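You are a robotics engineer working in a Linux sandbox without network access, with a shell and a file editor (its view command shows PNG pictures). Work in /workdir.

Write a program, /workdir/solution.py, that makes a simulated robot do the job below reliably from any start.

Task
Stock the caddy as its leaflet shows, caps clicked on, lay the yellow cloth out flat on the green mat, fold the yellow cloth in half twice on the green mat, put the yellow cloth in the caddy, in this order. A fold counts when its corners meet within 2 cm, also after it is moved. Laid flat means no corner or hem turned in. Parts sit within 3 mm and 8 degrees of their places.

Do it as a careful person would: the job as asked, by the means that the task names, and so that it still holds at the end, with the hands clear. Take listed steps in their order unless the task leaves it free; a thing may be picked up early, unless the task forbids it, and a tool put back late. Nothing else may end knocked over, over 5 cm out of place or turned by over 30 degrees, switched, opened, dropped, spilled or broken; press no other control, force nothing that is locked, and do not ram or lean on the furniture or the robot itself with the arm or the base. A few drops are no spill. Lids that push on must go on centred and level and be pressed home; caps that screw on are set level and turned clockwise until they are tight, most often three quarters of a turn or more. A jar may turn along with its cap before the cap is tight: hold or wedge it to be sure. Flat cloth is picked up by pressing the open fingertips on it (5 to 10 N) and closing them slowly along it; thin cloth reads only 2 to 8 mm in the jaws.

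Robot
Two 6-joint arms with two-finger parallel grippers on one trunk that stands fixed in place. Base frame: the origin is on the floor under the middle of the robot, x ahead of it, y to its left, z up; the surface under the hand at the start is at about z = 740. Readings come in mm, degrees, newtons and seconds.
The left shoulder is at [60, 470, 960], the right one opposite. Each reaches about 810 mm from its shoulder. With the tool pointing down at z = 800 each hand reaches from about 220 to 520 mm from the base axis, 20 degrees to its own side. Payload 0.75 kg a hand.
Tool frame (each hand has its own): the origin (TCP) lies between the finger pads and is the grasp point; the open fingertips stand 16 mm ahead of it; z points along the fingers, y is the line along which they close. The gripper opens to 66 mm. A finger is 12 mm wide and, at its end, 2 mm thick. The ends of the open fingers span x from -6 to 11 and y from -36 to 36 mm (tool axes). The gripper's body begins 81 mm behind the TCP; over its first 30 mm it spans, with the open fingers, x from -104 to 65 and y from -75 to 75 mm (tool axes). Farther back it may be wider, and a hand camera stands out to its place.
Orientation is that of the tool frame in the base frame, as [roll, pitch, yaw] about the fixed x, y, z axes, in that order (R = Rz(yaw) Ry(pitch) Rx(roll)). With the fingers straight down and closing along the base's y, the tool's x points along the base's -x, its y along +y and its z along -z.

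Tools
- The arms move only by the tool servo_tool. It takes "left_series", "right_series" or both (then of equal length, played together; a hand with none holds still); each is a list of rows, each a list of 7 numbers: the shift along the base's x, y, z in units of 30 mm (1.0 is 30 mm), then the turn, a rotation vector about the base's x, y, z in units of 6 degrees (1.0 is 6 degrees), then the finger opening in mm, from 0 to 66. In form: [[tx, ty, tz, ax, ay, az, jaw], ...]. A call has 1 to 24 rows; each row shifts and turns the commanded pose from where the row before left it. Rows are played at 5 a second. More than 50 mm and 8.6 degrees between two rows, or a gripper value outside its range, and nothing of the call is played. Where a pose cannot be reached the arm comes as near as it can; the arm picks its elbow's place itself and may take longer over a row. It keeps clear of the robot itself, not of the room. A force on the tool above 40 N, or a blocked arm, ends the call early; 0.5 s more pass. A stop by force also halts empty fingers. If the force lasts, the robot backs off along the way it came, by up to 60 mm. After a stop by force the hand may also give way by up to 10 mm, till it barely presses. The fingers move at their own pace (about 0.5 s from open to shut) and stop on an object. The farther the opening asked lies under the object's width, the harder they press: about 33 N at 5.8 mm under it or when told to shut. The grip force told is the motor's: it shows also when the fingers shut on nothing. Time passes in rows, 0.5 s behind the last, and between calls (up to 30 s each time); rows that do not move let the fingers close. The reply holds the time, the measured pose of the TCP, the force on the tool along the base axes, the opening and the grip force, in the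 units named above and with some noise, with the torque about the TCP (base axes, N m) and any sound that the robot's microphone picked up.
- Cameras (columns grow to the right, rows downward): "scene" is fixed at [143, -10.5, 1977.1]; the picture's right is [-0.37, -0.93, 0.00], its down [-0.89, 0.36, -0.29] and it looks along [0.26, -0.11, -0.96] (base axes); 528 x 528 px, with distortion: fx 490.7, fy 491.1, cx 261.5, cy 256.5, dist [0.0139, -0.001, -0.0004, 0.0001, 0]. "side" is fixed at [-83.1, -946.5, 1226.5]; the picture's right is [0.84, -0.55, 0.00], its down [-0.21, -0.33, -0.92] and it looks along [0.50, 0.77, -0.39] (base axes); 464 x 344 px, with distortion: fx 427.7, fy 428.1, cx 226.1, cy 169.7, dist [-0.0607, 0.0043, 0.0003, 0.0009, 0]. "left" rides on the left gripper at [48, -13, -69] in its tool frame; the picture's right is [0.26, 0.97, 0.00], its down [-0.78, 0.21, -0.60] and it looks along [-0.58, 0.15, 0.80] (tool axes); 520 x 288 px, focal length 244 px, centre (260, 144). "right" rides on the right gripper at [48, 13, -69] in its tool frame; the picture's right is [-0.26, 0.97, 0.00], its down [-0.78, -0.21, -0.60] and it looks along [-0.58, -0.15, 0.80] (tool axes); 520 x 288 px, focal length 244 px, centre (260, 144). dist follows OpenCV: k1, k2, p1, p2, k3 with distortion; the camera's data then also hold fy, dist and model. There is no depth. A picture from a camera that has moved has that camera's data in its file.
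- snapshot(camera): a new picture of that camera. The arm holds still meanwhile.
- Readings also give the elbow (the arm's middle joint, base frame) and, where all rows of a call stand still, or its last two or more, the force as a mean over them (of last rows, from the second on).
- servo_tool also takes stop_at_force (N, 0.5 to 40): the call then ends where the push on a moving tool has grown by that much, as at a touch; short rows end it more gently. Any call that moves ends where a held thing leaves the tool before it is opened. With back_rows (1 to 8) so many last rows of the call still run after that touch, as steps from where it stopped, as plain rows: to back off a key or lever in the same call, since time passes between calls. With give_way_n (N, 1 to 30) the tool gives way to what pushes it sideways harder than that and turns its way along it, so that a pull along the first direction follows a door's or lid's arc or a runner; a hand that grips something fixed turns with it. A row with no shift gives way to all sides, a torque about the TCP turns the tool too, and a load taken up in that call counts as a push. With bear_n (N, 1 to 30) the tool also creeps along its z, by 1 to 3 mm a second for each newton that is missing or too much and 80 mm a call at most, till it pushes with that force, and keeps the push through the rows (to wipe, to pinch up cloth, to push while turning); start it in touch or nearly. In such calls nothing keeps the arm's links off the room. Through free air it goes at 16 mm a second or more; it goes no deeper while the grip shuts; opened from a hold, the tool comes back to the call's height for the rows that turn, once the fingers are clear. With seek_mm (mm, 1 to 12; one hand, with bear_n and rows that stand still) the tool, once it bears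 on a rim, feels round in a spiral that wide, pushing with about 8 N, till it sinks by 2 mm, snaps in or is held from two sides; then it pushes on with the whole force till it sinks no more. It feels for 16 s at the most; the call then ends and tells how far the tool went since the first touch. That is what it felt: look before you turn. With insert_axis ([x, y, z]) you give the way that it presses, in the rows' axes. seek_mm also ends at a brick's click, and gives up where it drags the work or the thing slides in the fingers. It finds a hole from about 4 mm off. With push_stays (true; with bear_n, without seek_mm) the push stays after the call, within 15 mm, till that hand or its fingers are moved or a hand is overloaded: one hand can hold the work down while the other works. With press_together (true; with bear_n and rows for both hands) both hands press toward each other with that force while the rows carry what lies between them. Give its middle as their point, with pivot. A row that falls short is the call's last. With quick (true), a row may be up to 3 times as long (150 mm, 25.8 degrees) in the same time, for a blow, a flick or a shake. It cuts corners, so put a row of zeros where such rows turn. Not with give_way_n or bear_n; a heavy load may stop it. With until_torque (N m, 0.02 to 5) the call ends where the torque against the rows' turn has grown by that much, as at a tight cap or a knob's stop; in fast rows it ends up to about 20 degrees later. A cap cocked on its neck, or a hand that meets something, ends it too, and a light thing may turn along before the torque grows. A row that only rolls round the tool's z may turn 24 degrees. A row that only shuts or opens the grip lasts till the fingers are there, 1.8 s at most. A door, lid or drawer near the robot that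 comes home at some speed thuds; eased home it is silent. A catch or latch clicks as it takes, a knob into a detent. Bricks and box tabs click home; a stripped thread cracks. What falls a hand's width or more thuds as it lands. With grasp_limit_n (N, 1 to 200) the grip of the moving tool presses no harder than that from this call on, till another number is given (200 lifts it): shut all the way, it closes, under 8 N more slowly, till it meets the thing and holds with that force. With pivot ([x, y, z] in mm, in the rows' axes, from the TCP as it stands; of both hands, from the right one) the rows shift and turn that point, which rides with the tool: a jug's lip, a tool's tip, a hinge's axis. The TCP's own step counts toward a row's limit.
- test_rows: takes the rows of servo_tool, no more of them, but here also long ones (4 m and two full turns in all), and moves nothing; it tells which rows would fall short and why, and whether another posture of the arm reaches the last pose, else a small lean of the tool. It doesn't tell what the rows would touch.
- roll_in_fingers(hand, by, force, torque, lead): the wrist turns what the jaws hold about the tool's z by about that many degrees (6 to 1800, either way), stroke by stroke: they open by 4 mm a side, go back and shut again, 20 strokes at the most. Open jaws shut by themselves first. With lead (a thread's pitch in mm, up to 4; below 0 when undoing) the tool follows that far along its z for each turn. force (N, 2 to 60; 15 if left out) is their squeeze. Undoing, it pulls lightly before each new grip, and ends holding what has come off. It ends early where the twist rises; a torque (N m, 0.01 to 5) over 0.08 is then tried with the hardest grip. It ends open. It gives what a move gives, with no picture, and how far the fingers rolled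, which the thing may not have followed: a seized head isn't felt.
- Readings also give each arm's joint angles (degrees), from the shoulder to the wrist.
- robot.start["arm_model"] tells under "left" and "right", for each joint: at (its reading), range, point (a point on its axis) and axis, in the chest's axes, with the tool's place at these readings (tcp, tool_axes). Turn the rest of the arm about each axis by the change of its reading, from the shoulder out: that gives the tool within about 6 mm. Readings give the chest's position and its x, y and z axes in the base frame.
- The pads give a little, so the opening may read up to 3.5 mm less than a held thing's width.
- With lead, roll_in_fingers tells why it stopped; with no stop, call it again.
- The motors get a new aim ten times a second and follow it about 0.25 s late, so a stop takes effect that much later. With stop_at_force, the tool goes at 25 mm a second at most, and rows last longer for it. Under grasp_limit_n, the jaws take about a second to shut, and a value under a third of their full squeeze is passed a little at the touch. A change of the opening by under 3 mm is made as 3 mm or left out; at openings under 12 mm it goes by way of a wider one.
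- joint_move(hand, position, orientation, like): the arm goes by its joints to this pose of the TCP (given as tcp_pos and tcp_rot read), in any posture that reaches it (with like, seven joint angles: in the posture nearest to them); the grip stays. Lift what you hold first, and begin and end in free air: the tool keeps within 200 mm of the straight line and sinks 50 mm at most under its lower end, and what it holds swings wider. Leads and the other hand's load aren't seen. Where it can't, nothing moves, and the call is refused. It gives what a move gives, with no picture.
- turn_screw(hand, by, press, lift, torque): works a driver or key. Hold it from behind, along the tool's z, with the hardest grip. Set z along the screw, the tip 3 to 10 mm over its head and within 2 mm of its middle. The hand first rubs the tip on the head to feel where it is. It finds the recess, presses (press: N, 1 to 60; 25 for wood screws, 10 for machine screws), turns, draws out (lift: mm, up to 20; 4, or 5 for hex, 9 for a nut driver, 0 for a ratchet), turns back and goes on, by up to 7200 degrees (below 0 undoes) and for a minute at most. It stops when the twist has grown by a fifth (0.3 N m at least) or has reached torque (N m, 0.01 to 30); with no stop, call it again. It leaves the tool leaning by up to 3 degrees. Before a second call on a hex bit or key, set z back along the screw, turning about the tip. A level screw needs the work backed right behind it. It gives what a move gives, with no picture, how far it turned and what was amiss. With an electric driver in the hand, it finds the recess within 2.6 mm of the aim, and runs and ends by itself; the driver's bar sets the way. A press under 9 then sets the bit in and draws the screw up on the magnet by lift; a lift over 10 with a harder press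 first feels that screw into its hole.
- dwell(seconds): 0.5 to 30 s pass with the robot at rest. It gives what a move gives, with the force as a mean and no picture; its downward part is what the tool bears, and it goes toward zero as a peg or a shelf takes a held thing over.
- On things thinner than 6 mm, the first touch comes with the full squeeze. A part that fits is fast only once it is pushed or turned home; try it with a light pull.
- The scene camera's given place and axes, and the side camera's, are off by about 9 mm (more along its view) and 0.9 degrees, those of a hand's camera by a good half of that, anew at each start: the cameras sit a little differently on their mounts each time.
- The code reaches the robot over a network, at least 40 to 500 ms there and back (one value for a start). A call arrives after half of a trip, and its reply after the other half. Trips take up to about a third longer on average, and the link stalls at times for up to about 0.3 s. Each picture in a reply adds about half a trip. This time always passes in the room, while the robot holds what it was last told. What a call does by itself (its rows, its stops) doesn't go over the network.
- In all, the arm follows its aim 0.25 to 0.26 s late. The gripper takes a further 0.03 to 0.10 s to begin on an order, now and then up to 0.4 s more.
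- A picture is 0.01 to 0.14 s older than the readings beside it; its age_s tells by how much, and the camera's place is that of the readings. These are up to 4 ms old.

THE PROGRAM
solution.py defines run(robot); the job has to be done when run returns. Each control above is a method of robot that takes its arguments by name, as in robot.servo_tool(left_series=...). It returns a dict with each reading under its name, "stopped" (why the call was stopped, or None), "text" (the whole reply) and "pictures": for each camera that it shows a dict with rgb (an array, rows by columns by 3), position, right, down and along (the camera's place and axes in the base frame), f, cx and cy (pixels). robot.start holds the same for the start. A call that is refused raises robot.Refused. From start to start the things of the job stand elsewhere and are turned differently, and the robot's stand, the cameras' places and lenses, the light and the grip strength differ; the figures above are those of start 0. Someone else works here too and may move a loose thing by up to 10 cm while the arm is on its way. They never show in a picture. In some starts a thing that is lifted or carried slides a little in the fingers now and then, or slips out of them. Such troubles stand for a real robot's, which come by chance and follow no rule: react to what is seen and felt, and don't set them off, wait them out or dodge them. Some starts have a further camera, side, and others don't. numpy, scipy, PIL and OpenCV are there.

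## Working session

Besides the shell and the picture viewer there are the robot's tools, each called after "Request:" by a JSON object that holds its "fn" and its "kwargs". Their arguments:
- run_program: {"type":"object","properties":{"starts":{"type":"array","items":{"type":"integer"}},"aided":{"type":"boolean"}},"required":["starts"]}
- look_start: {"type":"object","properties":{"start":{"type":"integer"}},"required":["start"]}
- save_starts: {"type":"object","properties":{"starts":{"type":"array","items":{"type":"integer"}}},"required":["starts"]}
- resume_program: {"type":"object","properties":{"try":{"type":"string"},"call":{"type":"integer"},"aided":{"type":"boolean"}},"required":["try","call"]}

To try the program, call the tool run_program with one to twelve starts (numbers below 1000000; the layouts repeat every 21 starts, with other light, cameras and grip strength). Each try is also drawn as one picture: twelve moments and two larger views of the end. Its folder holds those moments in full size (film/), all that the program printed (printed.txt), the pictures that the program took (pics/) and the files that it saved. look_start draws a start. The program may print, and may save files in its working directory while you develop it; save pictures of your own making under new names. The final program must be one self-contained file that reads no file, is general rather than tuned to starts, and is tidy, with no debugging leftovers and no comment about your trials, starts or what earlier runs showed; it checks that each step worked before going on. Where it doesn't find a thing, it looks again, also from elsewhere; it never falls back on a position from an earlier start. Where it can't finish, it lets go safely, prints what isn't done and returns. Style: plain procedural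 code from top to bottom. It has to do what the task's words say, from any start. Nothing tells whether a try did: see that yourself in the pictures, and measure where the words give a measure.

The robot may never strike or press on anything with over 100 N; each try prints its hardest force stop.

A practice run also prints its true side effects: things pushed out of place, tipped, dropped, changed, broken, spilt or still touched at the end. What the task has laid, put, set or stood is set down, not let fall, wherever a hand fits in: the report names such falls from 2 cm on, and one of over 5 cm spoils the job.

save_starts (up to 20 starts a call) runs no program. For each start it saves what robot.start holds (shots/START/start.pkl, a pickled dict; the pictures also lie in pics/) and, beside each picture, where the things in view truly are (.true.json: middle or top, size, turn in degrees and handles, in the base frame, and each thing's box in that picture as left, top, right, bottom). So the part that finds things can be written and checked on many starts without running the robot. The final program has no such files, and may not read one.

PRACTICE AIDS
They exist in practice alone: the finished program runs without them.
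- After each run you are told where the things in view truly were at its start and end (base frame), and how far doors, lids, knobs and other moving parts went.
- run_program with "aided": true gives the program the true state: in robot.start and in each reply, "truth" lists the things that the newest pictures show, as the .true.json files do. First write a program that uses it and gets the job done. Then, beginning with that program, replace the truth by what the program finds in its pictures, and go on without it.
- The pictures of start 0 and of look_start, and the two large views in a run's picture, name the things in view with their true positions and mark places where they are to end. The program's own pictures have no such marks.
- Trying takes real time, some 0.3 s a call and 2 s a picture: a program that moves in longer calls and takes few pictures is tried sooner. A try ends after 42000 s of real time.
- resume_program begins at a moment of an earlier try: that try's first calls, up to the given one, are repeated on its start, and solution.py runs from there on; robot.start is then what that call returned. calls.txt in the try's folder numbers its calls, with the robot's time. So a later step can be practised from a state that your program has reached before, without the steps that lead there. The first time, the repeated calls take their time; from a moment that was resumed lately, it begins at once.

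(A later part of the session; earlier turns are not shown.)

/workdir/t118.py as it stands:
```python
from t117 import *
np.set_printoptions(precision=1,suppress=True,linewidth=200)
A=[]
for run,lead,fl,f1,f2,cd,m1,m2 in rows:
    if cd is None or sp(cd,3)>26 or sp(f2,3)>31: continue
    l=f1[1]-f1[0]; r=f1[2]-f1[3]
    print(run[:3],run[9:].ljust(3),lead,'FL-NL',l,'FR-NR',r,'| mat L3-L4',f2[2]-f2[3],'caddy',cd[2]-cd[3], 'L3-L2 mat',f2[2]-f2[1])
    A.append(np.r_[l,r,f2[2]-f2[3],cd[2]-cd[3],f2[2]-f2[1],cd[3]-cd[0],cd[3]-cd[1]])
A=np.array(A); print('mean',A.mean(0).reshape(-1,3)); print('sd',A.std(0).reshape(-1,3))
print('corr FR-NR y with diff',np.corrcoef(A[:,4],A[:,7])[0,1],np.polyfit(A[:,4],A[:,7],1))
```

```bash
cd /workdir && python3 t117.py; python3 t118.py; cat build.py dev.py devlog.py 2>/dev/null | head -120
```

```text
050 1   23 zflat [1. 2. 0. 0.] | mat dy [ 9. 24. 20.] dx [2. 4. 6.] z [1. 2. 7.] 2D 24 3D 24 meas 9 flaw 10 | caddy dy [7. 8. 3.] z [3. 5. 8.] 2D 10 3D 13
050 10  23 zflat [11. 21.  3.  0.] | mat dy [ 2. 11. 11.] dx [-3.  4. -1.] z [1. 0. 5.] 2D 12 3D 12 meas 10 flaw 9 | caddy dy [ 2.  0. -6.] z [5. 6. 7.] 2D 9 3D 10
050 11  23 zflat [0. 0. 0. 4.] | mat dy [ 4. 21. 16.] dx [0. 4. 2.] z [2. 6. 9.] 2D 21 3D 22 meas 18 flaw 7 | caddy dy [3. 7. 1.] z [2. 7. 9.] 2D 8 3D 11
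050 15  23 zflat [0. 0. 0. 0.] | mat dy [ 1. 24. 16.] dx [  2.  -1. -10.] z [ 2.  2. 12.] 2D 24 3D 24 meas 23 flaw 5 | caddy dy [ 3. 11. -2.] z [ 2.  3. 12.] 2D 14 3D 16
050 17  23 zflat [ 0. 10.  0.  0.] | mat dy [ 2. 30. -1.] dx [  2.  -2. -20.] z [5. 5. 5.] 2D 36 3D 36 meas 25 flaw 9 | caddy dy [  4.  17. -11.] z [ 6. 10.  6.] 2D 35 3D 35
050 19  23 zflat [12.  0. 18.  0.] | mat dy [ 2. 21. 11.] dx [ -7. -12.  -3.] z [1. 0. 7.] 2D 24 3D 24 meas 19 flaw 11 | caddy dy [ 3.  9. -5.] z [1. 2. 7.] 2D 16 3D 17
050 2   23 zflat [0. 0. 0. 0.] | mat dy [-6. 16.  7.] dx [-1. -2.  1.] z [1. 7. 6.] 2D 22 3D 23 meas 17 flaw 5 | caddy dy [-3.  8. -4.] z [2. 7. 6.] 2D 12 3D 13
050 3   23 zflat [12.  0.  8.  0.] | mat dy [1. 5. 5.] dx [ -5. -21. -15.] z [6. 6. 4.] 2D 22 3D 22 meas 6 flaw 12 | caddy dy [1. 5. 4.] z [8. 6. 7.] 2D 18 3D 19
050 5   23 zflat [8. 0. 0. 4.] | mat dy [-30.  12.   7.] dx [-2. -3. -2.] z [1. 5. 5.] 2D 42 3D 42 meas 11 flaw 7 | caddy dy [-27.   6.   2.] z [1. 8. 8.] 2D 34 3D 34
050 6   23 zflat [0. 8. 1. 0.] | mat dy [-1. 18. 15.] dx [-1.  1. -2.] z [2. 2. 7.] 2D 19 3D 19 meas 16 flaw 8 | caddy dy [  2.   7. -25.] z [0. 4. 4.] 2D 35 3D 35
050 7   23 zflat [0. 0. 0. 0.] | mat dy [ 0. 11. 10.] dx [ 4. -2.  1.] z [ 1. 10. 10.] 2D 13 3D 15 meas 15 flaw 6 | caddy dy [ 3.  1. -1.] z [ 2. 12. 12.] 2D 7 3D 13
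050 9   23 zflat [1. 0. 0. 0.] | mat dy [-4. 15. 10.] dx [2. 4. 3.] z [1. 3. 5.] 2D 19 3D 19 meas 13 flaw 11 | caddy dy [-1.  7.  2.] z [1. 6. 8.] 2D 8 3D 10
053 43  29 zflat [ 0.  6. 10.  4.] | mat dy [ 2. -4.  8.] dx [  2. -38. -20.] z [ 2. -1. -2.] 2D 40 3D 41 meas 7 flaw 9 | caddy dy [ 3. -1.  7.] z [3. 0. 5.] 2D 32 3D 32
053 46  29 zflat [0. 4. 3. 5.] | mat dy [ 2. 13.  5.] dx [ 3.  2. -1.] z [ 1.  2. 10.] 2D 13 3D 13 meas 8 flaw 9 | caddy dy [ 4.  5. -3.] z [ 2.  3. 13.] 2D 9 3D 13
053 47  29 zflat [ 0. 10.  6.  0.] | mat dy [ 1.  4. -4.] dx [2. 6. 7.] z [2. 3. 4.] 2D 8 3D 9 meas 3 flaw 13 | caddy dy [  2.   1. -16.] z [3. 5. 2.] 2D 19 3D 19
053 48  29 zflat [0. 0. 9. 0.] | mat dy [1. 6. 3.] dx [-2.  4.  5.] z [1. 0. 5.] 2D 8 3D 8 meas 5 flaw 8 | caddy dy [ 2.  2. -2.] z [2. 2. 5.] 2D 7 3D 8
053 49  29 zflat [8. 0. 0. 0.] | mat dy [-3.  8. -1.] dx [  4.   3. -10.] z [ 0.  7. 11.] 2D 16 3D 18 meas 11 flaw 7 | caddy dy [  1.   7. -12.] z [ 1. 10. 13.] 2D 20 3D 20
053 50  29 zflat [0. 0. 0. 0.] | mat dy [-2.  4.  3.] dx [ 2.  0. -6.] z [ 1. 13.  8.] 2D 9 3D 14 meas 7 flaw 11 | caddy dy [ 2.  0. -5.] z [ 1. 11.  8.] 2D 7 3D 11
053 54  29 zflat [ 0.  0. 12.  0.] | mat dy [ 4. 14.  5.] dx [1. 1. 2.] z [1. 1. 4.] 2D 14 3D 14 meas 8 flaw 8 | caddy dy [ 5.  7. -3.] z [1. 2. 5.] 2D 10 3D 11
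053 56  29 zflat [2. 1. 2. 0.] | mat dy [8. 8. 2.] dx [ 8. 16. 15.] z [1. 1. 3.] 2D 18 3D 18 meas 3 flaw 11 | caddy dy [  2.  -3. -11.] z [1. 0. 3.] 2D 19 3D 20
053 57  29 zflat [0. 0. 0. 1.] | mat dy [16. 25. 19.] dx [16. 11.  9.] z [-1.  7.  7.] 2D 27 3D 28 meas 9 flaw 7 | caddy dy [16. 15.  9.] z [-1.  9.  9.] 2D 24 3D 24
053 58  29 zflat [3. 7. 0. 1.] | mat dy [ 0. 16.  4.] dx [  2.  -7. -13.] z [ 7.  7. 17.] 2D 18 3D 22 meas 15 flaw 7 | caddy dy [ 3. 12. -3.] z [ 8. 12. 15.] 2D 15 3D 19
053 61  29 zflat [ 0. 17.  0.  1.] | mat dy [-4. 23.  3.] dx [ 4. -7. -9.] z [7. 2. 7.] 2D 29 3D 30 meas 27 flaw 11
053 61  29 zflat [0. 0. 0. 0.] | mat dy [13. 23. 15.] dx [11. 15.  3.] z [-2.  9.  7.] 2D 27 3D 29 meas 10 flaw 8 | caddy dy [14. 21. 16.] z [-2.  8.  7.] 2D 26 3D 27
054 42  26 zflat [4. 9. 0. 0.] | mat dy [11. 21. 16.] dx [-15.  -7.  -6.] z [3. 7. 8.] 2D 22 3D 23 meas 11 flaw 6 | caddy dy [8. 8. 4.] z [6. 8. 9.] 2D 11 3D 12
054 65  26 zflat [6. 9. 0. 8.] | mat dy [12.  5. 15.] dx [16. -6.  9.] z [ 1.  4. 14.] 2D 23 3D 23 meas 3 flaw 10 | caddy dy [ 4. -3.  1.] z [ 6.  5. 16.] 2D 11 3D 16
054 69  26 zflat [0. 8. 0. 0.] | mat dy [-7. 16.  4.] dx [ 4. -8.  0.] z [3. 4. 3.] 2D 26 3D 26 meas 13 flaw 12 | caddy dy [ -4.  11. -10.] z [4. 5. 3.] 2D 24 3D 24
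054 75  26 zflat [ 0. 10.  0.  0.] | mat dy [   8.   10. -163.] dx [-11. -13.  11.] z [ 4. 16.  0.] 2D 175 3D 175 meas 9 flaw 15 | caddy dy [  11.   14. -138.] z [ 4. 13.  0.] 2D 156 3D 156
054 78  26 zflat [4. 3. 0. 0.] | mat dy [  15.   13. -110.] dx [-28.  -9.   7.] z [1. 7. 0.] 2D 130 3D 130 meas 1 flaw 14 | caddy dy [  20.   15. -103.] z [4. 5. 0.] 2D 127 3D 127
054 79  26 zflat [ 1.  9.  1. 11.] | mat dy [-12.  17.  -7.] dx [  4. -20. -11.] z [11. 17. 10.] 2D 38 3D 38 meas 10 flaw 13 | caddy dy [-15.  15. -13.] z [ 8.  6. 11.] 2D 40 3D 40
054 80  26 zflat [0. 0. 0. 0.] | mat dy [-3. 11. -2.] dx [  3.  -5. -13.] z [ 0. 16. 11.] 2D 16 3D 23 meas 8 flaw 10 | caddy dy [  1.   9. -11.] z [ 1. 10.  8.] 2D 20 3D 20
054 83  26 zflat [0. 0. 0. 0.] | mat dy [12. 25. 23.] dx [15. 15. 12.] z [-2.  1.  3.] 2D 29 3D 29 meas 10 flaw 9 | caddy dy [12. 13.  8.] z [-1.  4.  5.] 2D 22 3D 23
062 101 27 zflat [0. 7. 0. 6.] | mat dy [-5. 15.  8.] dx [ -4.  -5. -13.] z [ 9. 14. 19.] 2D 20 3D 24 meas 12 flaw 8 | caddy dy [ 1. 12.  7.] z [ 8.  9. 13.] 2D 13 3D 18
062 102 27 zflat [0. 6. 5. 1.] | mat dy [-15.   0. -34.] dx [23. 17. 14.] z [0. 5. 7.] 2D 37 3D 37 meas 9 flaw 6 | caddy dy [-19.  -9. -36.] z [-2.  3.  5.] 2D 37 3D 37
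062 84  27 zflat [0. 0. 3. 0.] | mat dy [-1. 16. -1.] dx [17. 12.  6.] z [-1.  3.  5.] 2D 20 3D 20 meas 13 flaw 8 | caddy dy [ -3.   8. -13.] z [0. 1. 4.] 2D 21 3D 21
062 85  27 zflat [ 1.  0.  0. 10.] | mat dy [-1.  5. -4.] dx [  1.   0. -11.] z [ 1.  3. 13.] 2D 14 3D 17 meas 5 flaw 10 | caddy dy [ 0.  3. -5.] z [ 2.  3. 13.] 2D 12 3D 17
062 85  27 zflat [0. 8. 1. 0.] | mat dy [ -9.   1. -62.] dx [ -4.   3. -52.] z [11. 11. 17.] 2D 84 3D 84 meas 6 flaw 9 | caddy dy [ -5.   2. -19.] z [ 9. 11.  8.] 2D 21 3D 21
062 87  27 zflat [0. 5. 1. 2.] | mat dy [ 4. 10.  7.] dx [-1. -2. -1.] z [2. 2. 5.] 2D 10 3D 10 meas 2 flaw 9 | caddy dy [ 3.  1. -5.] z [2. 3. 9.] 2D 9 3D 11
062 89  27 zflat [ 7. 10.  0.  2.] | mat dy [0. 5. 2.] dx [-6.  3.  4.] z [ 7. 12. 13.] 2D 10 3D 14 meas 4 flaw 8 | caddy dy [5. 3. 0.] z [ 7. 13. 12.] 2D 10 3D 14
062 93  27 zflat [4. 8. 1. 0.] | mat dy [-3.  6. -1.] dx [ 1.  1. -9.] z [ 4. 14. 23.] 2D 12 3D 25 meas 8 flaw 11 | caddy dy [ 0.  0. -8.] z [ 5. 13. 11.] 2D 9 3D 14
062 95  27 zflat [0. 0. 2. 0.] | mat dy [ 2. 22. 13.] dx [ 4. -5. -7.] z [2. 3. 5.] 2D 23 3D 23 meas 14 flaw 8 | caddy dy [ 3. 14.  7.] z [1. 3. 6.] 2D 15 3D 15
062 96  27 zflat [0. 0. 0. 0.] | mat dy [-3. 12.  5.] dx [ 1. -1.  1.] z [2. 5. 6.] 2D 15 3D 15 meas 11 flaw 8 | caddy dy [1. 8. 1.] z [3. 4. 6.] 2D 9 3D 9
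062 97  27 zflat [0. 8. 6. 1.] | mat dy [-5.  6.  0.] dx [1. 0. 0.] z [ 8.  6. 13.] 2D 11 3D 13 meas 11 flaw 9 | caddy dy [-1.  6. -1.] z [ 9.  7. 13.] 2D 7 3D 13
062 98  27 zflat [0. 5. 0. 0.] | mat dy [ -1.  12. -60.] dx [  0.  -2. -37.] z [ 2.  2. 30.] 2D 80 3D 85 meas 7 flaw 15
062 98  27 zflat [ 5. 11.  0.  0.] | mat dy [12. 19.  5.] dx [14. 16. 14.] z [ 6. 16. 25.] 2D 25 3D 30 meas 7 flaw 13 | caddy dy [  2.   4. -11.] z [ 6. 14.  9.] 2D 16 3D 17
050 1   23 FL-NL [1. 9. 3.] FR-NR [0. 6. 4.] | mat L3-L4 [-2.  4. -5.] caddy [-4.  5. -3.] L3-L2 mat [ 2. 15.  1.]
050 10  23 FL-NL [-12.  -6.  26.] FR-NR [1. 2. 5.] | mat L3-L4 [ 5.  0. -5.] caddy [ 0.  6. -1.] L3-L2 mat [ 7.  9. -1.]
050 11  23 FL-NL [2. 2. 1.] FR-NR [2. 2. 1.] | mat L3-L4 [ 2.  5. -3.] caddy [ 2.  6. -2.] L3-L2 mat [ 4. 17.  4.]
050 15  23 FL-NL [3. 1. 2.] FR-NR [3. 0. 3.] | mat L3-L4 [  9.   8. -10.] caddy [ 4. 13. -9.] L3-L2 mat [-3. 23.  0.]
050 19  23 FL-NL [-7. -1.  2.] FR-NR [-13.  -5.  11.] | mat L3-L4 [-9. 10. -7.] caddy [-8. 14. -5.] L3-L2 mat [-5. 19. -1.]
050 2   23 FL-NL [  1. -10.   1.] FR-NR [ 1. -3.  1.] | mat L3-L4 [-3.  9.  1.] caddy [-2. 12.  1.] L3-L2 mat [-1. 22.  6.]
050 3   23 FL-NL [-4.  1.  8.] FR-NR [-13.   8.   3.] | mat L3-L4 [-6.  0.  2.] caddy [-8.  1. -1.] L3-L2 mat [-16.   4.   0.]
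050 7   23 FL-NL [4. 1. 1.] FR-NR [2. 5. 1.] | mat L3-L4 [-3.  1.  0.] caddy [-7.  2.  0.] L3-L2 mat [-6. 11.  9.]
050 9   23 FL-NL [ 2. -6.  1.] FR-NR [-2. -2.  1.] | mat L3-L4 [ 1.  5. -2.] caddy [ 1.  5. -2.] L3-L2 mat [ 2. 19.  2.]
053 46  29 FL-NL [3. 2. 2.] FR-NR [6. 3. 3.] | mat L3-L4 [ 3.  8. -8.] caddy [  3.   8. -10.] L3-L2 mat [-1. 11.  1.]
053 47  29 FL-NL [-2. -5. 11.] FR-NR [1. 1. 1.] | mat L3-L4 [-1.  8. -1.] caddy [-3. 17.  3.] L3-L2 mat [4. 3. 1.]
053 48  29 FL-NL [-1.  0.  2.] FR-NR [-3.  8. 10.] | mat L3-L4 [-1.  3. -5.] caddy [-1.  4. -3.] L3-L2 mat [ 6.  5. -1.]
053 49  29 FL-NL [ 8. -5.  0.] FR-NR [ 1. -6.  1.] | mat L3-L4 [13.  9. -4.] caddy [ 6. 19. -3.] L3-L2 mat [-1. 11.  7.]
053 50  29 FL-NL [ 2. -1.  1.] FR-NR [1. 1. 1.] | mat L3-L4 [6. 1. 5.] caddy [2. 5. 3.] L3-L2 mat [-2.  6. 12.]
053 54  29 FL-NL [3. 3. 1.] FR-NR [-4.  5.  9.] | mat L3-L4 [-1.  9. -3.] caddy [-2. 10. -3.] L3-L2 mat [ 0. 10.  0.]
053 56  29 FL-NL [7. 8. 1.] FR-NR [2. 3. 3.] | mat L3-L4 [ 1.  6. -2.] caddy [ 0.  8. -3.] L3-L2 mat [8. 0. 0.]
053 57  29 FL-NL [18. 14. -3.] FR-NR [3. 4. 1.] | mat L3-L4 [2. 6. 0.] caddy [1. 6. 0.] L3-L2 mat [-5.  9.  8.]
053 58  29 FL-NL [ 2.  1. 11.] FR-NR [-2.  1.  2.] | mat L3-L4 [  6.  12. -10.] caddy [ 2. 15. -3.] L3-L2 mat [-9. 16.  0.]
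054 42  26 FL-NL [-16.  11.   8.] FR-NR [1. 6. 2.] | mat L3-L4 [-1.  5. -1.] caddy [ 0.  4. -1.] L3-L2 mat [ 8. 10.  4.]
054 65  26 FL-NL [15. 11. 12.] FR-NR [3. 7. 4.] | mat L3-L4 [-15. -10. -10.] caddy [ -6.  -4. -11.] L3-L2 mat [-22.  -7.   3.]
054 69  26 FL-NL [  3. -10.  10.] FR-NR [-13.  -5.  -4.] | mat L3-L4 [-8. 12.  1.] caddy [-12.  21.   2.] L3-L2 mat [-12.  23.   1.]
054 80  26 FL-NL [ 3. -2.  0.] FR-NR [ 3. -3.  1.] | mat L3-L4 [ 8. 13.  5.] caddy [-2. 20.  2.] L3-L2 mat [-8. 14. 16.]
054 83  26 FL-NL [15. 12. -2.] FR-NR [5. 7. 0.] | mat L3-L4 [ 3.  2. -2.] caddy [ 0.  5. -1.] L3-L2 mat [ 0. 13.  3.]
062 101 27 FL-NL [-4. -4. 10.] FR-NR [0. 0. 2.] | mat L3-L4 [ 8.  7. -5.] caddy [ 7.  5. -4.] L3-L2 mat [-1. 20.  5.]
062 84  27 FL-NL [16. -1. -5.] FR-NR [ 2. -5.  4.] | mat L3-L4 [ 6. 17. -2.] caddy [ 3. 21. -3.] L3-L2 mat [-5. 17.  4.]
062 85  27 FL-NL [ 1. -1.  1.] FR-NR [ 2. -3.  4.] | mat L3-L4 [ 11.   9. -10.] caddy [  9.   8. -10.] L3-L2 mat [-1.  6.  2.]
062 87  27 FL-NL [-1.  3.  2.] FR-NR [3. 6. 2.] | mat L3-L4 [-1.  3. -3.] caddy [-2.  6. -6.] L3-L2 mat [-1.  6.  0.]
062 89  27 FL-NL [-7. -2. 13.] FR-NR [-2.  3.  2.] | mat L3-L4 [-1.  3. -1.] caddy [-2.  3.  1.] L3-L2 mat [9. 5. 5.]
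062 93  27 FL-NL [-1. -4. 11.] FR-NR [ 0. -3.  5.] | mat L3-L4 [10.  7. -9.] caddy [3. 8. 2.] L3-L2 mat [ 0.  9. 10.]
062 95  27 FL-NL [5. 0. 2.] FR-NR [0. 1. 2.] | mat L3-L4 [ 2.  9. -2.] caddy [ 2.  7. -3.] L3-L2 mat [-9. 20.  1.]
062 96  27 FL-NL [ 2. -6.  3.] FR-NR [ 3. -1.  1.] | mat L3-L4 [-2.  7. -1.] caddy [ 0.  7. -2.] L3-L2 mat [-2. 15.  3.]
062 97  27 FL-NL [ 1. -9. 10.] FR-NR [1. 3. 7.] | mat L3-L4 [ 0.  6. -7.] caddy [ 0.  7. -6.] L3-L2 mat [-1. 11. -2.]
062 98  27 FL-NL [10. 12. 16.] FR-NR [0. 1. 2.] | mat L3-L4 [ 2. 14. -9.] caddy [-6. 15.  5.] L3-L2 mat [ 2.  7. 10.]
mean [[ 2.2  0.5  4.9]
 [-0.2  1.4  2.9]
 [ 1.3  6.3 -3.4]
 [-0.6  8.8 -2.3]
 [-1.8 11.5  3.4]
 [ 0.9 -2.7  8.7]
 [-0.2 -5.4  5.5]]
sd [[7.2 6.5 6.3]
 [4.6 4.  2.9]
 [5.9 4.9 4.1]
 [4.5 6.  3.8]
 [6.7 6.9 4.2]
 [7.  6.3 3.6]
 [5.8 5.2 3.4]]
corr FR-NR y with diff -0.6690836145465286 [-0.8  7.5]
import sys,pickle,base64
args=sys.argv[1:];extra=''
if '--resume' in args:
    i=args.index('--resume');rest=args[i+1:];args=args[:i];sts=[]
    for run,n in zip(rest[::2],map(int,rest[1::2])):
        with open(f'/workdir/runs/{run}/state.pkl','rb') as f:
            while True:
                try: k,v=pickle.load(f)
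                except EOFError: break
                if k<=n: st=v
        sts.append((float([l for l in open(f'/workdir/runs/{run}/calls.txt') if l.split()[0]==str(n)][0].split()[1]),st))
    extra=f'\n_STATE={base64.b64encode(pickle.dumps(sts))!r}\n'
s=''.join(open(f).read()+'\n' for f in args)+extra+open('/workdir/devlog.py').read()
compile(s,'solution.py','exec')
open('/workdir/solution.py','w').write(s)
import pickle,glob,numpy as np,cv2
np.set_printoptions(precision=2,suppress=True,linewidth=200)
def rundir(n):
    return glob.glob('/workdir/runs/%03d_*'%int(n))[0] if str(n).isdigit() else n
def load(n):
    out=[]
    with open(rundir(n)+'/log.pkl','rb') as f:
        while True:
            try: out.append(pickle.load(f))
            except Exception: break
    return out
def pics(n,cam=None):
    out=[];last=None
    for i,name,kw,rep in load(n):
        if 'time' in rep: last=rep
        for c,p in (rep.get('pictures') or {}).items():
            if cam is None or c in cam:
                p=dict(p);p['n']=i;p['cam']=c;p['read']=last;p['truth']=rep.get('truth');out.append(p)
    return out
def montage(ims,path,cols=3,scale=1,labels=None):
    o=[]
    h=max(i.shape[0] for i in ims);w=max(i.shape[1] for i in ims)
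    for k,im in enumerate(ims):
        if im.ndim==2: im=np.dstack([im]*3)
        b=np.zeros((h,w,3),np.uint8);b[:im.shape[0],:im.shape[1]]=im
        b=cv2.resize(b,None,fx=scale,fy=scale,interpolation=cv2.INTER_CUBIC if scale>1 else cv2.INTER_AREA)
        b=np.ascontiguousarray(b[:,:,::-1])
        if labels: cv2.putText(b,str(labels[k]),(4,18),0,0.6,(255,0,255),2)
        o.append(b)
    while len(o)%cols:o.append(np.zeros_like(o[0]))
    cv2.imwrite(path,np.vstack([np.hstack(o[i:i+cols]) for i in range(0,len(o),cols)]),[cv2.IMWRITE_JPEG_QUALITY,92])
def up(p):
    return np.ascontiguousarray(p['rgb'][::-1,::-1]) if p['cam'] in('left','right') else p['rgb'].copy()
def tr(p,name):
    for t in (p.get('truth') or []):
        if name in t['name']: return t

# ---- dev logging (not part of the final program)
import pickle as _pk
class _Log:
    def __init__(s, r):
        s._r = r; s.Refused = r.Refused; s.start = r.start; s.n = 0; s.truth = r.start.get('truth'); s.t = 0
        s._g = open('state.pkl', 'wb'); s._f = open('log.pkl', 'wb'); s._w('start', {}, r.start)
    def _w(s, name, kw, rep):
        _pk.dump((s.n, name, kw, rep), s._f); s._f.flush()
    def __getattr__(s, name):
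        f = getattr(s._r, name)
        def g(**kw):
            rep = f(**kw); s.n += 1
            if rep.get('truth'): s.truth = rep['truth']
            s.t = rep.get('time', s.t)
            s._w(name, kw, rep)
            _pk.dump((s.n, ({k: v for k, v in S.items() if k not in ('robot', 'fingers', 'FIT', 'views', 'slacks', 'most')}, globals().get('KNOWN'))), s._g); s._g.flush()
            return rep
        return g
_run = run
def run(robot):
    import builtins
    lg = _Log(robot)
    globals()['LOG'] = lg
    globals()['print'] = lambda *a, **k: builtins.print('[%d %.0fs]' % (lg.n, lg.t), *a, flush=True, **k)
    np.set_printoptions(precision=1, suppress=True, linewidth=200)
    _run(lg)
def dbg(*a):
    import builtins
    with open('dbg.txt','a') as f: builtins.print('[%d %.0fs]' % (LOG.n, LOG.t), *a, file=f)
def true(name):
    for t in LOG.truth or []:
        if name in t['name']: return t
def restore(robot):
    import base64
    st, known = min(_pk.loads(base64.b64decode(_STATE)), key=lambda e: abs(e[0] - robot.start['time']))[1]
    S.clear(); S.update(st); S['robot'] = robot; S['fingers'] = dict.fromkeys(HANDS)
    if 'time' in robot.start: S['reading'] = robot.start
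    if known: KNOWN.update(known)
```

```bash
cd /workdir && for s in 103 104 105 106 107 108 109 110 111 112 113 114; do echo "== $s"; cat runs/066_start$s/printed.txt | cut -c1-200; tail -1 runs/066_start$s/calls.txt | cut -c1-100; done; ls runs/066_start103
```

```text
== 103
The bottle is in its place.
The tube is in its place.
The brush is in its place.
The puffer is in its place.
The lid is in its place.
The cap is in its place.
The cloth lies flat, with its corners within 6 mm of a square's.
Fold 1 is askew; its edges are straight within 8 mm.
The cloth is laid out anew.
The cloth lies flat, with its corners within 5 mm of a square's.
Fold 1 lies flush; its edges are straight within 6 mm.
Fold 2 is askew; its edges are straight within 21 mm.
The cloth is laid out anew.
The cloth lies flat, with its corners within 6 mm of a square's.
Fold 1 lies flush; its edges are straight within 8 mm.
Fold 2 lies flush; its edges are straight within 8 mm.
Fold 2 lies flush; its edges are straight within 6 mm.
The cloth lies in the caddy; its top corner is seen 25 mm within its outline.
The cloth is laid out anew.
The cloth lies flat, with its corners within 8 mm of a square's.
Fold 1 lies flush; its edges are straight within 6 mm.
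Fold 2 lies flush; its edges are straight within 11 mm.
Fold 2 lies flush; its edges are straight within 8 mm.
The cloth lies in the caddy; its top corner is seen 19 mm within its outline.
The caddy is stocked, and the cloth lies folded in it.
1143 1914.0 s servo_tool
== 104
The bottle is in its place.
The tube is in its place.
The brush is in its place.
The puffer is in its place.
The lid is in its place.
The cap is in its place.
The cloth lies flat, with its corners within 4 mm of a square's.
Fold 1 lies flush; its edges are straight within 6 mm.
Fold 2 lies flush; its edges are straight within 10 mm.
Fold 2 lies flush; its edges are straight within 9 mm.
The cloth lies in the caddy; its top corner is seen 10 mm within its outline.
The caddy is stocked, and the cloth lies folded in it.
512 815.5 s servo_tool
== 105
The bottle is in its place.
The tube is in its place.
The brush is in its place.
The puffer is in its place.
The lid is in its place.
The cap is in its place.
The cloth lies flat, with its corners within 4 mm of a square's.
Fold 1 lies flush; its edges are straight within 4 mm.
Fold 2 lies flush; its edges are straight within 7 mm.
Fold 2 lies flush; its edges are straight within 6 mm.
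The cloth lies in the caddy; its top corner is seen 19 mm within its outline.
The caddy is stocked, and the cloth lies folded in it.
487 857.9 s servo_tool
== 106
The bottle is in its place.
The tube is in its place.
The brush is in its place.
The puffer is in its place.
The lid is in its place.
The cap is in its place.
The cloth lies flat, with its corners within 8 mm of a square's.
Fold 1 lies flush; its edges are straight within 6 mm.
Fold 2 lies flush; its edges are straight within 8 mm.
Fold 2 lies flush; its edges are straight within 7 mm.
The cloth lies in the caddy; its top corner is seen 18 mm within its outline.
The caddy is stocked, and the cloth lies folded in it.
631 1013.0 s servo_tool
== 107
The bottle is in its place.
The tube is in its place.
The brush is in its place.
The puffer is in its place.
The lid is in its place.
The cap is in its place.
The cloth lies flat, with its corners within 7 mm of a square's.
Fold 1 is askew; its edges are straight within 15 mm.
The cloth is laid out anew.
The cloth lies flat, with its corners within 3 mm of a square's.
Fold 1 lies flush; its edges are straight within 6 mm.
Fold 2 is askew; its edges are straight within 15 mm.
The cloth is laid out anew.
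The cloth lies flat, with its corners within 8 mm of a square's.
Fold 1 lies flush; its edges are straight within 6 mm.
Fold 2 lies flush; its edges are straight within 12 mm.
Fold 2 lies flush; its edges are straight within 5 mm.
The cloth lies in the caddy; its top corner is seen 14 mm within its outline.
The caddy is stocked, and the cloth lies folded in it.
860 1378.7 s servo_tool
== 108
The bottle is in its place.
The tube is in its place.
The brush is in its place.
The puffer is in its place.
The lid is in its place.
The cap is in its place.
The cloth lies flat, with its corners within 7 mm of a square's.
Fold 1 lies flush; its edges are straight within 7 mm.
Fold 1 is askew; its edges are straight within 10 mm.
The cloth is laid out anew.
The cloth lies flat, with its corners within 6 mm of a square's.
Fold 1 lies flush; its edges are straight within 4 mm.
Fold 2 lies flush; its edges are straight within 9 mm.
Fold 2 lies flush; its edges are straight within 6 mm.
The cloth lies in the caddy; its top corner is seen 2 mm within its outline.
The caddy is stocked, and the cloth lies folded in it.
652 1012.8 s servo_tool
== 109
The bottle is in its place.
The tube is in its place.
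The brush is in its place.
The puffer is in its place.
The lid is in its place.
The cap is in its place.
The cloth lies flat, with its corners within 5 mm of a square's.
Fold 1 lies flush; its edges are straight within 6 mm.
Fold 2 lies flush; its edges are straight within 13 mm.
Fold 2 lies flush; its edges are straight within 7 mm.
The cloth lies in the caddy; its top corner is seen 14 mm within its outline.
The caddy is stocked, and the cloth lies folded in it.
635 920.4 s servo_tool
== 110
The bottle is in its place.
The tube is in its place.
The brush is in its place.
The puffer is in its place.
The lid is in its place.
The cap is in its place.
The cloth lies flat, with its corners within 5 mm of a square's.
Fold 1 lies flush; its edges are straight within 7 mm.
Fold 2 is askew; its edges are straight within 13 mm.
The cloth is laid out anew.
The cloth lies flat, with its corners within 7 mm of a square's.
Fold 1 is askew; its edges are straight within 18 mm.
The cloth is laid out anew.
The cloth lies flat, with its corners within 7 mm of a square's.
Fold 1 lies flush; its edges are straight within 5 mm.
Fold 2 lies flush; its edges are straight within 9 mm.
Fold 2 lies flush; its edges are straight within 6 mm.
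The cloth lies in the caddy; its top corner is seen 15 mm within its outline.
The caddy is stocked, and the cloth lies folded in it.
984 1648.1 s servo_tool
== 111
The bottle is in its place.
The tube is in its place.
The brush is in its place.
The puffer is in its place.
The lid is in its place.
The cap is in its place.
The cloth lies flat, with its corners within 8 mm of a square's.
Fold 1 lies flush; its edges are straight within 6 mm.
Fold 2 lies flush; its edges are straight within 12 mm.
Fold 2 lies flush; its edges are straight within 14 mm.
The cloth lies in the caddy; its top corner is seen 28 mm within its outline.
The cloth is laid out anew.
The cloth lies flat, with its corners within 5 mm of a square's.
Fold 1 lies flush; its edges are straight within 4 mm.
Fold 2 is askew; its edges are straight within 13 mm.
The cloth is laid out anew.
The cloth lies flat, with its corners within 8 mm of a square's.
Fold 1 lies flush; its edges are straight within 7 mm.
Fold 2 lies flush; its edges are straight within 8 mm.
Fold 2 lies flush; its edges are straight within 11 mm.
The cloth lies in the caddy; its top corner is seen 11 mm within its outline.
The caddy is stocked, and the cloth lies folded in it.
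1021 1579.2 s servo_tool
== 112
The bottle is in its place.
The tube is in its place.
The brush is in its place.
The puffer is in its place.
The lid is in its place.
The cap is in its place.
The cloth lies flat, with its corners within 4 mm of a square's.
Fold 1 lies flush; its edges are straight within 4 mm.
Fold 2 lies flush; its edges are straight within 8 mm.
Fold 2 lies flush; its edges are straight within 10 mm.
The cloth lies in the caddy; its top corner is seen 18 mm within its outline.
The caddy is stocked, and the cloth lies folded in it.
539 830.7 s servo_tool
== 113
The bottle is in its place.
The tube is in its place.
The brush is in its place.
The puffer is in its place.
The lid is in its place.
The cap is in its place.
The cloth lies flat, with its corners within 6 mm of a square's.
Fold 1 lies flush; its edges are straight within 5 mm.
Fold 2 is askew; its edges are straight within 19 mm.
The cloth is laid out anew.
The cloth lies flat, with its corners within 7 mm of a square's.
Fold 1 lies flush; its edges are straight within 6 mm.
Fold 2 lies flush; its edges are straight within 8 mm.
Fold 2 lies flush; its edges are straight within 8 mm.
The cloth lies in the caddy; its top corner is seen 8 mm within its outline.
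The caddy is stocked, and the cloth lies folded in it.
724 1374.6 s servo_tool
== 114
The bottle is in its place.
The tube is in its place.
The brush is in its place.
The puffer is in its place.
The lid is in its place.
The cap is in its place.
The cloth lies flat, with its corners within 6 mm of a square's.
Fold 1 lies flush; its edges are straight within 7 mm.
Fold 2 is askew; its edges are straight within 8 mm.
The cloth is laid out anew.
The cloth lies flat, with its corners within 5 mm of a square's.
Fold 1 lies flush; its edges are straight within 8 mm.
Fold 2 lies flush; its edges are straight within 6 mm.
Fold 2 lies flush; its edges are straight within 8 mm.
The cloth lies in the caddy; its top corner is seen 23 mm within its outline.
The cloth is laid out anew.
The cloth lies flat, with its corners within 5 mm of a square's.
Fold 1 lies flush; its edges are straight within 6 mm.
Fold 2 lies flush; its edges are straight within 10 mm.
Fold 2 lies flush; its edges are straight within 13 mm.
The cloth lies in the caddy; its top corner is seen 14 mm within its outline.
The caddy is stocked, and the cloth lies folded in it.
1327 2110.2 s servo_tool
calls.txt
film.png
printed.txt
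solution.py
```

```bash
cd /workdir && cat > t119.py <<'E'
import re,sys,ast,numpy as np
for run in sys.argv[1:]:
    print('=====',run)
    for l in open(f'runs/{run}/dbg.txt'):
        m=re.match(r'\[(\d+) (\d+)s\] (see \d+|FOLD1|FOLD2|open|over|laid|pinched|mid) (\[\[.*?\]\]) (\S+) (\S+)',l)
        if m:
            c=np.array(ast.literal_eval(m[4]),float)
            if len(c)<4: continue
            mid=c.mean(0); names=[('F' if p[0]>mid[0] else 'N')+('L' if p[1]>mid[1] else 'R') for p in c]
            print(m[2].rjust(5),m[3].ljust(7),' '.join('%s:%2d'%(n,p[2]-741) for n,p in zip(names,c)),m[5],m[6])
        elif re.search(r'\]   (lay|rub|iron|area|hem)|slid',l): print('        ',l.split(']',1)[1].strip()[:110])
E
python3 t119.py 062_start93 062_start101 062_start97 | cut -c1-130
```

```text
===== 062_start93
  336 see 0   NL: 0 NR: 4 FR: 0 NL: 2 0.28 798.0
         area 0.29 flaw 37.5 [223. 132. 228. 116.] 16.0 [24. 29. 89. 43.]
  376 see 1   NR: 2 NL:19 FL: 1 FR: 1 0.48 779.0
         area 0.49 flaw 23.8 [170. 207. 230. 243.] 154.0 [14.  8. 28. 19.]
         hem 54 True
         lay 1.0 same
  419 see 2   NR: 0 NL: 0 FL: 1 FR: 0 0.87 767.0
         area 0.9 flaw 48.8 [290. 265. 276. 300.] 210.0 [10. 15. 58.  8.]
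         slid [('left', array([4. , 0.6, 1.3])), ('right', array([ 6.3,  0.2, -0.8]))]
  437 see 3   NR: 0 NL: 0 FL: 2 FR: 0 0.91 771.0
         area 0.95 flaw 49.9 [300. 271. 285. 307.] 222.0 [ 7. 11. 54.  9.]
         slid [('left', array([-11.4, -16.4,  -0.1])), ('right', array([-6.6, 14.3, -0.1]))]
  457 see 4   NR: 0 NL: 0 FL: 1 FR: 0 0.92 771.0
         area 0.96 flaw 51.5 [302. 277. 286. 303.] 227.0 [ 5.  8. 56.  7.]
         slid [('left', array([6.5, 1.9, 1. ])), ('right', array([-1.7, -0.7, -0.8]))]
  474 see 5   NR: 0 NL: 0 FL: 1 FR: 1 0.93 771.0
         area 0.97 flaw 50.0 [305. 280. 284. 305.] 221.0 [ 5.  7. 57.  7.]
         hem 14 True
         lay -1.0 same
  513 see 6   NR: 0 NL: 3 FL: 9 FR: 2 0.89 757.0
         area 0.92 flaw 9.0 [268. 294. 263. 298.] 264.0 [11.  4.  2.  2.]
         slid [('left', array([ -4.8, -15.7,   1. ])), ('right', array([-6.9, 11.2,  0.8]))]
  533 see 7   NR: 0 NL: 5 FL: 4 FR: 0 0.96 755.0
         area 0.99 flaw 15.0 [275. 294. 293. 298.] 284.0 [ 5. 15.  7.  2.]
         slid [('left', array([3. , 3.8, 1.2])), ('right', array([ 4.4, -0.7, -0.9]))]
  551 see 8   NR: 0 NL: 4 FL: 8 FR: 2 0.99 749.0
         area 1.03 flaw 4.6 [293. 294. 297. 301.] 292.0 [6. 3. 1. 3.]
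         iron right 0 0.0 -28 [ 294. -136.  740.] 4.6
         iron left 0 0.0 -126 [264. 164. 740.] 2.6
  582 see 9   NR: 0 NL: 4 FL: 8 FR: 1 1.0 749.0
         area 1.03 flaw 4.4 [291. 295. 299. 302.] 292.0 [6. 3. 0. 3.]
  616 FOLD1   FR: 0 NL: 0 NL:11 FR: 5 0.51 752.0
         area 0 flaw 5.6 [149. 294. 150. 301.] [[279.0, -38.0], [428.0, -31.0], [426.0, 263.0], [276.0, 263.0]] [-5. -8
  632 pinched NR: 7 FL: 0 FL:11 NR: 9 0.49 762.0
  635 mid     NR:113 FL: 0 FL:11 NR:116 0.32 857.0
  639 over    NR:54 FL: 0 FL:11 NR:54 0.25 795.0
  644 open    NR:23 FR: 0 FR: 4 FL:14 0.26 764.0
  651 FOLD2   NR:23 FR: 0 FR: 4 FL:14 0.26 764.0
         area 0 flaw 10.7 [155. 147. 150. 156.] [[274.0, 125.0], [429.0, 124.0], [423.0, 271.0], [274.0, 280.0]] [  -3.
  677 laid    NR:15 NL: 4 NL: 8 FL:17 0.24 789.0
  689 FOLD2   NR:15 NL: 4 NL: 9 FL:17 0.26 762.0
         area 0 flaw 10.3 [149. 144. 148. 150.] [[393.0, -336.0], [541.0, -347.0], [550.0, -204.0], [403.0, -186.0]] [ 
===== 062_start101
  298 see 0   NL: 0 NL: 8 FR: 0 FL: 0 0.27 792.0
         area 0.27 flaw 15.0 [141. 185. 101. 214.] 86.0 [14. 12.  9. 10.]
  335 see 1   FL: 0 FL: 4 NR: 0 NR: 5 0.22 800.0
         area 0.21 flaw 32.4 [117. 181.  88. 227.] 10.0 [11. 74. 49. 31.]
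         hem 71 True
         lay -1.0 same
  374 see 2   FL: 0 NL: 0 NR: 0 NR: 0 0.31 794.0
         area 0.31 flaw 71.6 [147. 268. 126. 221.] 30.0 [114.  20.   8.  44.]
         hem 54 True
         lay 1.0 same
  413 see 3   FL: 0 NL: 6 FR: 0 FR: 0 0.49 773.0
         area 0.49 flaw 108.0 [246. 198. 222. 299.] 49.0 [  4. 121.  57.  13.]
         hem 39 True
         lay -1.0 same
  452 see 4   FL: 0 NL: 1 NR: 0 NR: 0 0.49 773.0
         area 0.5 flaw 63.1 [252. 317. 192. 165.] 94.0 [79. 15. 18. 51.]
         hem 48 True
         lay -1.0 over
  494 see 5   NL: 0 FR: 0 NR: 2 FR: 0 0.4 784.0
         area 0.4 flaw 70.2 [187. 276. 223. 202.] 111.0 [17.  8. 25. 99.]
  530 see 6   FR: 0 NR: 0 FR: 2 FL: 0 0.38 792.0
         area 0.37 flaw 74.4 [152. 277. 173. 328.] 16.0 [ 59.  78. 123.   4.]
         hem 63 True
         lay 1.0 same
  591 see 7   FL: 0 FR:24 FL: 0 NL: 0 0.37 777.0
         area 0.37 flaw 109.6 [157. 216. 189. 318.] 12.0 [ 29. 122.  10.  16.]
         hem 77 True
         lay -1.0 same
  631 see 8   FL: 2 NR:21 FL: 2 NL: 4 0.41 776.0
         area 0.42 flaw 83.8 [274. 243. 256. 137.] 9.0 [124.  20.   7.  36.]
         hem 52 True
         lay 1.0 same
  668 see 9   NR:22 FR: 5 FL: 0 NL: 6 0.54 774.0
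         area 0.55 flaw 15.5 [254. 236. 264. 155.] 138.0 [50.  7.  5.  7.]
         hem 42 True
         lay -1.0 same
  708 see 10  FR: 0 FL:10 NL: 0 NR: 4 0.91 760.0
         area 0.93 flaw 17.7 [262. 301. 297. 273.] 249.0 [25.  5.  6. 21.]
         slid [('left', array([ -4.1, -13.7,   1.1])), ('right', array([-5.4, 10.7, -0.2]))]
  725 see 11  FR: 0 FL: 9 NL: 4 NR: 8 0.97 756.0
         area 0.99 flaw 16.2 [294. 302. 294. 276.] 282.0 [ 9.  5.  5. 17.]
         slid [('left', array([ 0.8, -2. ,  0.2])), ('right', array([ 2.4, -3.5, -0.1]))]
  742 see 12  FR: 0 FL: 9 NL: 0 NR: 8 0.99 750.0
         area 1.01 flaw 5.3 [296. 291. 295. 296.] 288.0 [5. 4. 3. 4.]
         iron left 0 0.0 -148 [338. 202. 740.] 2.9
  762 see 13  FR: 0 FL: 9 NL: 0 NR: 8 0.99 750.0
         area 1.01 flaw 5.4 [296. 291. 295. 297.] 289.0 [7. 3. 3. 5.]
         iron right 0 0.0 131 [262. -85. 740.] 5.4
         iron left 0 0.0 -145 [338. 202. 740.] 2.1
  792 see 14  FR: 0 FL: 9 NL: 0 NR: 8 0.99 750.0
         area 1.02 flaw 4.8 [297. 291. 296. 298.] 290.0 [5. 3. 3. 3.]
         slid [('right', array([-2.8, 12.5,  0.9]))]
  810 see 15  FR: 4 FL: 9 NL: 0 NR: 8 0.94 757.0
         area 0.97 flaw 8.5 [291. 284. 283. 294.] 284.0 [ 4.  5. 14.  5.]
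         hem 34 True
         lay 1.0 same
  852 see 16  FR: 0 FL: 5 NL: 0 NR:10 0.89 757.0
         area 0.9 flaw 7.5 [274. 286. 254. 301.] 251.0 [ 6.  2. 20.  5.]
         slid [('left', array([ 0.4, -1. ,  0.1])), ('right', array([ 3.3, -2.8, -0.1]))]
  869 see 17  FR: 0 FL: 7 NL: 0 NR: 9 0.99 750.0
         area 1.02 flaw 6.9 [296. 295. 292. 298.] 288.0 [6. 5. 8. 2.]
         iron right 0 0.0 -42 [ 264. -100.  740.] 6.0
         iron left 5 20.0 -40 [592. 159. 740.] 6.9
         iron left 0 0.0 -144 [302. 195. 740.] 0.9
  912 see 18  FR: 0 FL: 6 NL: 0 NR: 8 0.99 749.0
         area 1.02 flaw 7.5 [296. 294. 292. 298.] 285.0 [5. 6. 8. 2.]
  946 FOLD1   FR: 2 NL: 9 NL: 1 FR: 0 0.5 755.0
         area 0 flaw 8.2 [148. 299. 147. 299.] [[288.0, -34.0], [436.0, -30.0], [428.0, 269.0], [281.0, 266.0]] [-2. -8
  961 pinched NR: 6 FL: 9 FL: 1 NR: 0 0.47 765.0
  964 mid     FR:88 FL: 9 NL: 1 NR: 5 0.39 837.0
  980 FOLD1   NR: 1 FL: 8 FL: 3 FR: 0 0.49 763.0
         area 0 flaw 10.6 [147. 297. 144. 293.] [[283.0, -29.0], [431.0, -28.0], [429.0, 269.0], [285.0, 264.0]] [  0. 
  987 see 0   NR: 1 FL: 8 FL: 3 FR: 0 0.49 763.0
         area 0.51 flaw 10.4 [149. 297. 144. 296.] 126.0 [ 5. 12. 12.  5.]
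         hem 38 True
         lay 1.0 same
 1024 see 1   FR: 0 FL: 9 NL: 0 NR: 9 0.87 757.0
         area 0.89 flaw 9.7 [257. 283. 274. 294.] 252.0 [ 6.  8. 13.  4.]
         slid [('left', array([2.5, 0.2, 0.1])), ('right', array([ 2.1,  1.7, -0.2]))]
 1042 see 2   FR: 0 FL: 9 NL: 0 NR:10 0.98 751.0
         area 1.01 flaw 5.4 [292. 287. 296. 300.] 282.0 [6. 5. 6. 4.]
         iron right 0 0.0 -32 [ 287. -145.  740.] 5.1
         iron left 4 10.0 -36 [566. 163. 740.] 4.6
         iron left 0 0.0 -134 [270. 155. 740.] 4.1
 1084 see 3   FR: 0 FL: 7 NL: 0 NR: 9 0.98 750.0
         area 1.01 flaw 6.4 [291. 288. 296. 299.] 283.0 [4. 8. 7. 5.]
         iron right 23 15.0 76 [ 577. -124.  740.] 5.0
         iron left 3 10.0 -37 [564. 164. 740.] 6.4
         iron left 0 0.0 -129 [268. 155. 740.] 5.0
 1125 see 4   FR: 0 FL: 7 NL: 0 NR: 9 0.98 750.0
         area 1.0 flaw 7.1 [290. 290. 295. 299.] 281.0 [ 5. 10.  6.  4.]
         hem 17 True
         lay -1.0 same
 1162 see 5   FR: 2 FL: 7 NL: 0 NR: 6 0.86 754.0
         area 0.9 flaw 7.2 [265. 298. 251. 297.] 249.0 [2. 6. 7. 5.]
         slid [('left', array([ -5.4, -17.2,   0.9])), ('right', array([-5. , 12.3,  1.4]))]
 1181 see 6   FR: 0 FL: 7 NL: 0 NR: 6 0.99 748.0
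         area 1.02 flaw 5.8 [295. 297. 294. 297.] 289.0 [0. 7. 5. 4.]
         iron right 160 30.0 4 [ 600. -151.  740.] 3.9
         iron left 0 0.0 -144 [320. 156. 740.] 4.2
 1201 see 7   FR: 0 FL: 7 NL: 0 NR: 6 0.99 748.0
         area 1.02 flaw 5.1 [295. 297. 294. 297.] 288.0 [1. 6. 5. 3.]
 1234 FOLD1   FR: 2 NL:10 FL: 0 FR: 0 0.51 751.0
         area 0 flaw 6.2 [149. 296. 151. 300.] [[284.0, -35.0], [433.0, -32.0], [429.0, 264.0], [279.0, 266.0]] [ -4. -
 1250 pinched NR:23 FL:10 FL: 0 NR:24 0.48 773.0
 1252 mid     FR:94 FL:10 FL: 0 NR:94 0.32 844.0
 1256 over    FL:29 FR: 9 FL: 1 NR:32 0.24 788.0
 1261 open    FL:15 FR:10 FR: 1 NL:20 0.26 763.0
 1267 FOLD2   FL:15 FR:10 FR: 1 NL:20 0.26 763.0
         area 0 flaw 7.8 [152. 151. 145. 148.] [[280.0, 124.0], [432.0, 125.0], [425.0, 276.0], [280.0, 271.0]] [  -6. 
 1293 laid    FL:15 FR:13 FR: 5 NL:19 0.23 798.0
 1303 FOLD2   FL:14 NR:13 FR: 5 NL:18 0.26 764.0
         area 0 flaw 5.2 [147. 143. 141. 150.] [[394.0, -346.0], [541.0, -353.0], [554.0, -211.0], [414.0, -198.0]] [ -
===== 062_start97
  408 see 0   NL: 0 NR: 7 FR: 0 FL: 0 0.3 794.0
         area 0.3 flaw 58.2 [150. 192. 150. 218.] 84.0 [16.  4. 60. 11.]
  449 see 1   NL: 3 NR: 0 FR: 0 NR: 0 0.26 786.0
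         area 0.27 flaw 63.8 [115. 246. 142. 286.] 8.0 [59. 50. 39. 83.]
         hem 71 True
         lay -1.0 same
  493 see 2   FL:11 NL: 0 NR:16 FR:14 0.62 768.0
         area 0.63 flaw 14.1 [278. 184. 259. 218.] 163.0 [ 7. 18. 16.  4.]
         hem 54 True
         lay 1.0 same
  536 see 3   NL: 0 NR: 3 FR:11 FL: 7 0.82 759.0
         area 0.83 flaw 63.4 [162. 311. 284. 296.] 213.0 [11. 54. 15.  7.]
         hem 12 True
         lay -1.0 same
  577 see 4   NL: 0 NR: 0 FR:10 FL: 8 0.95 752.0
         area 0.97 flaw 5.9 [283. 293. 284. 293.] 283.0 [1. 6. 5. 3.]
         slid [('left', array([ -9.5, -20.5,   2.9])), ('right', array([-9.2, 12. ,  0.7]))]
  598 see 5   NL: 0 NR: 2 FR: 7 FL: 9 0.99 750.0
         area 1.01 flaw 6.1 [292. 292. 294. 296.] 285.0 [2. 6. 5. 4.]
         iron right 26 40.0 2 [ 598. -120.  740.] 2.3
         iron left 0 0.0 -133 [302. 174. 740.] 3.1
  630 see 6   NL: 0 NR: 1 FR: 6 FL: 8 0.98 749.0
         area 1.01 flaw 5.1 [288. 293. 297. 297.] 287.0 [1. 3. 3. 3.]
  665 FOLD1   FL: 0 NR: 0 NR: 7 FL:10 0.51 752.0
         area 0 flaw 4.5 [147. 293. 149. 298.] [[275.0, -37.0], [421.0, -34.0], [426.0, 260.0], [277.0, 261.0]] [ -6.  
  683 pinched FL: 0 NR: 0 NR:28 FL:10 0.49 769.0
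  686 mid     FL: 0 NR:69 FR:86 FL:10 0.32 836.0
  690 over    FL: 1 NR:38 FL:39 FL:11 0.26 789.0
  696 open    NR: 0 NR:13 NL: 6 FR: 8 0.26 762.0
  703 FOLD2   NR: 0 NR:13 NL: 6 FR: 8 0.26 762.0
         area 0 flaw 8.6 [154. 152. 148. 146.] [[272.0, 123.0], [426.0, 119.0], [421.0, 271.0], [273.0, 268.0]] [  -5. 
  730 laid    FR: 4 NR:17 NL:11 FR:13 0.23 795.0
  742 FOLD2   FR: 4 NR:17 NL:11 FR:13 0.26 764.0
         area 0 flaw 4.9 [148. 145. 146. 148.] [[385.0, -340.0], [532.0, -351.0], [545.0, -206.0], [399.0, -193.0]] [ -
```

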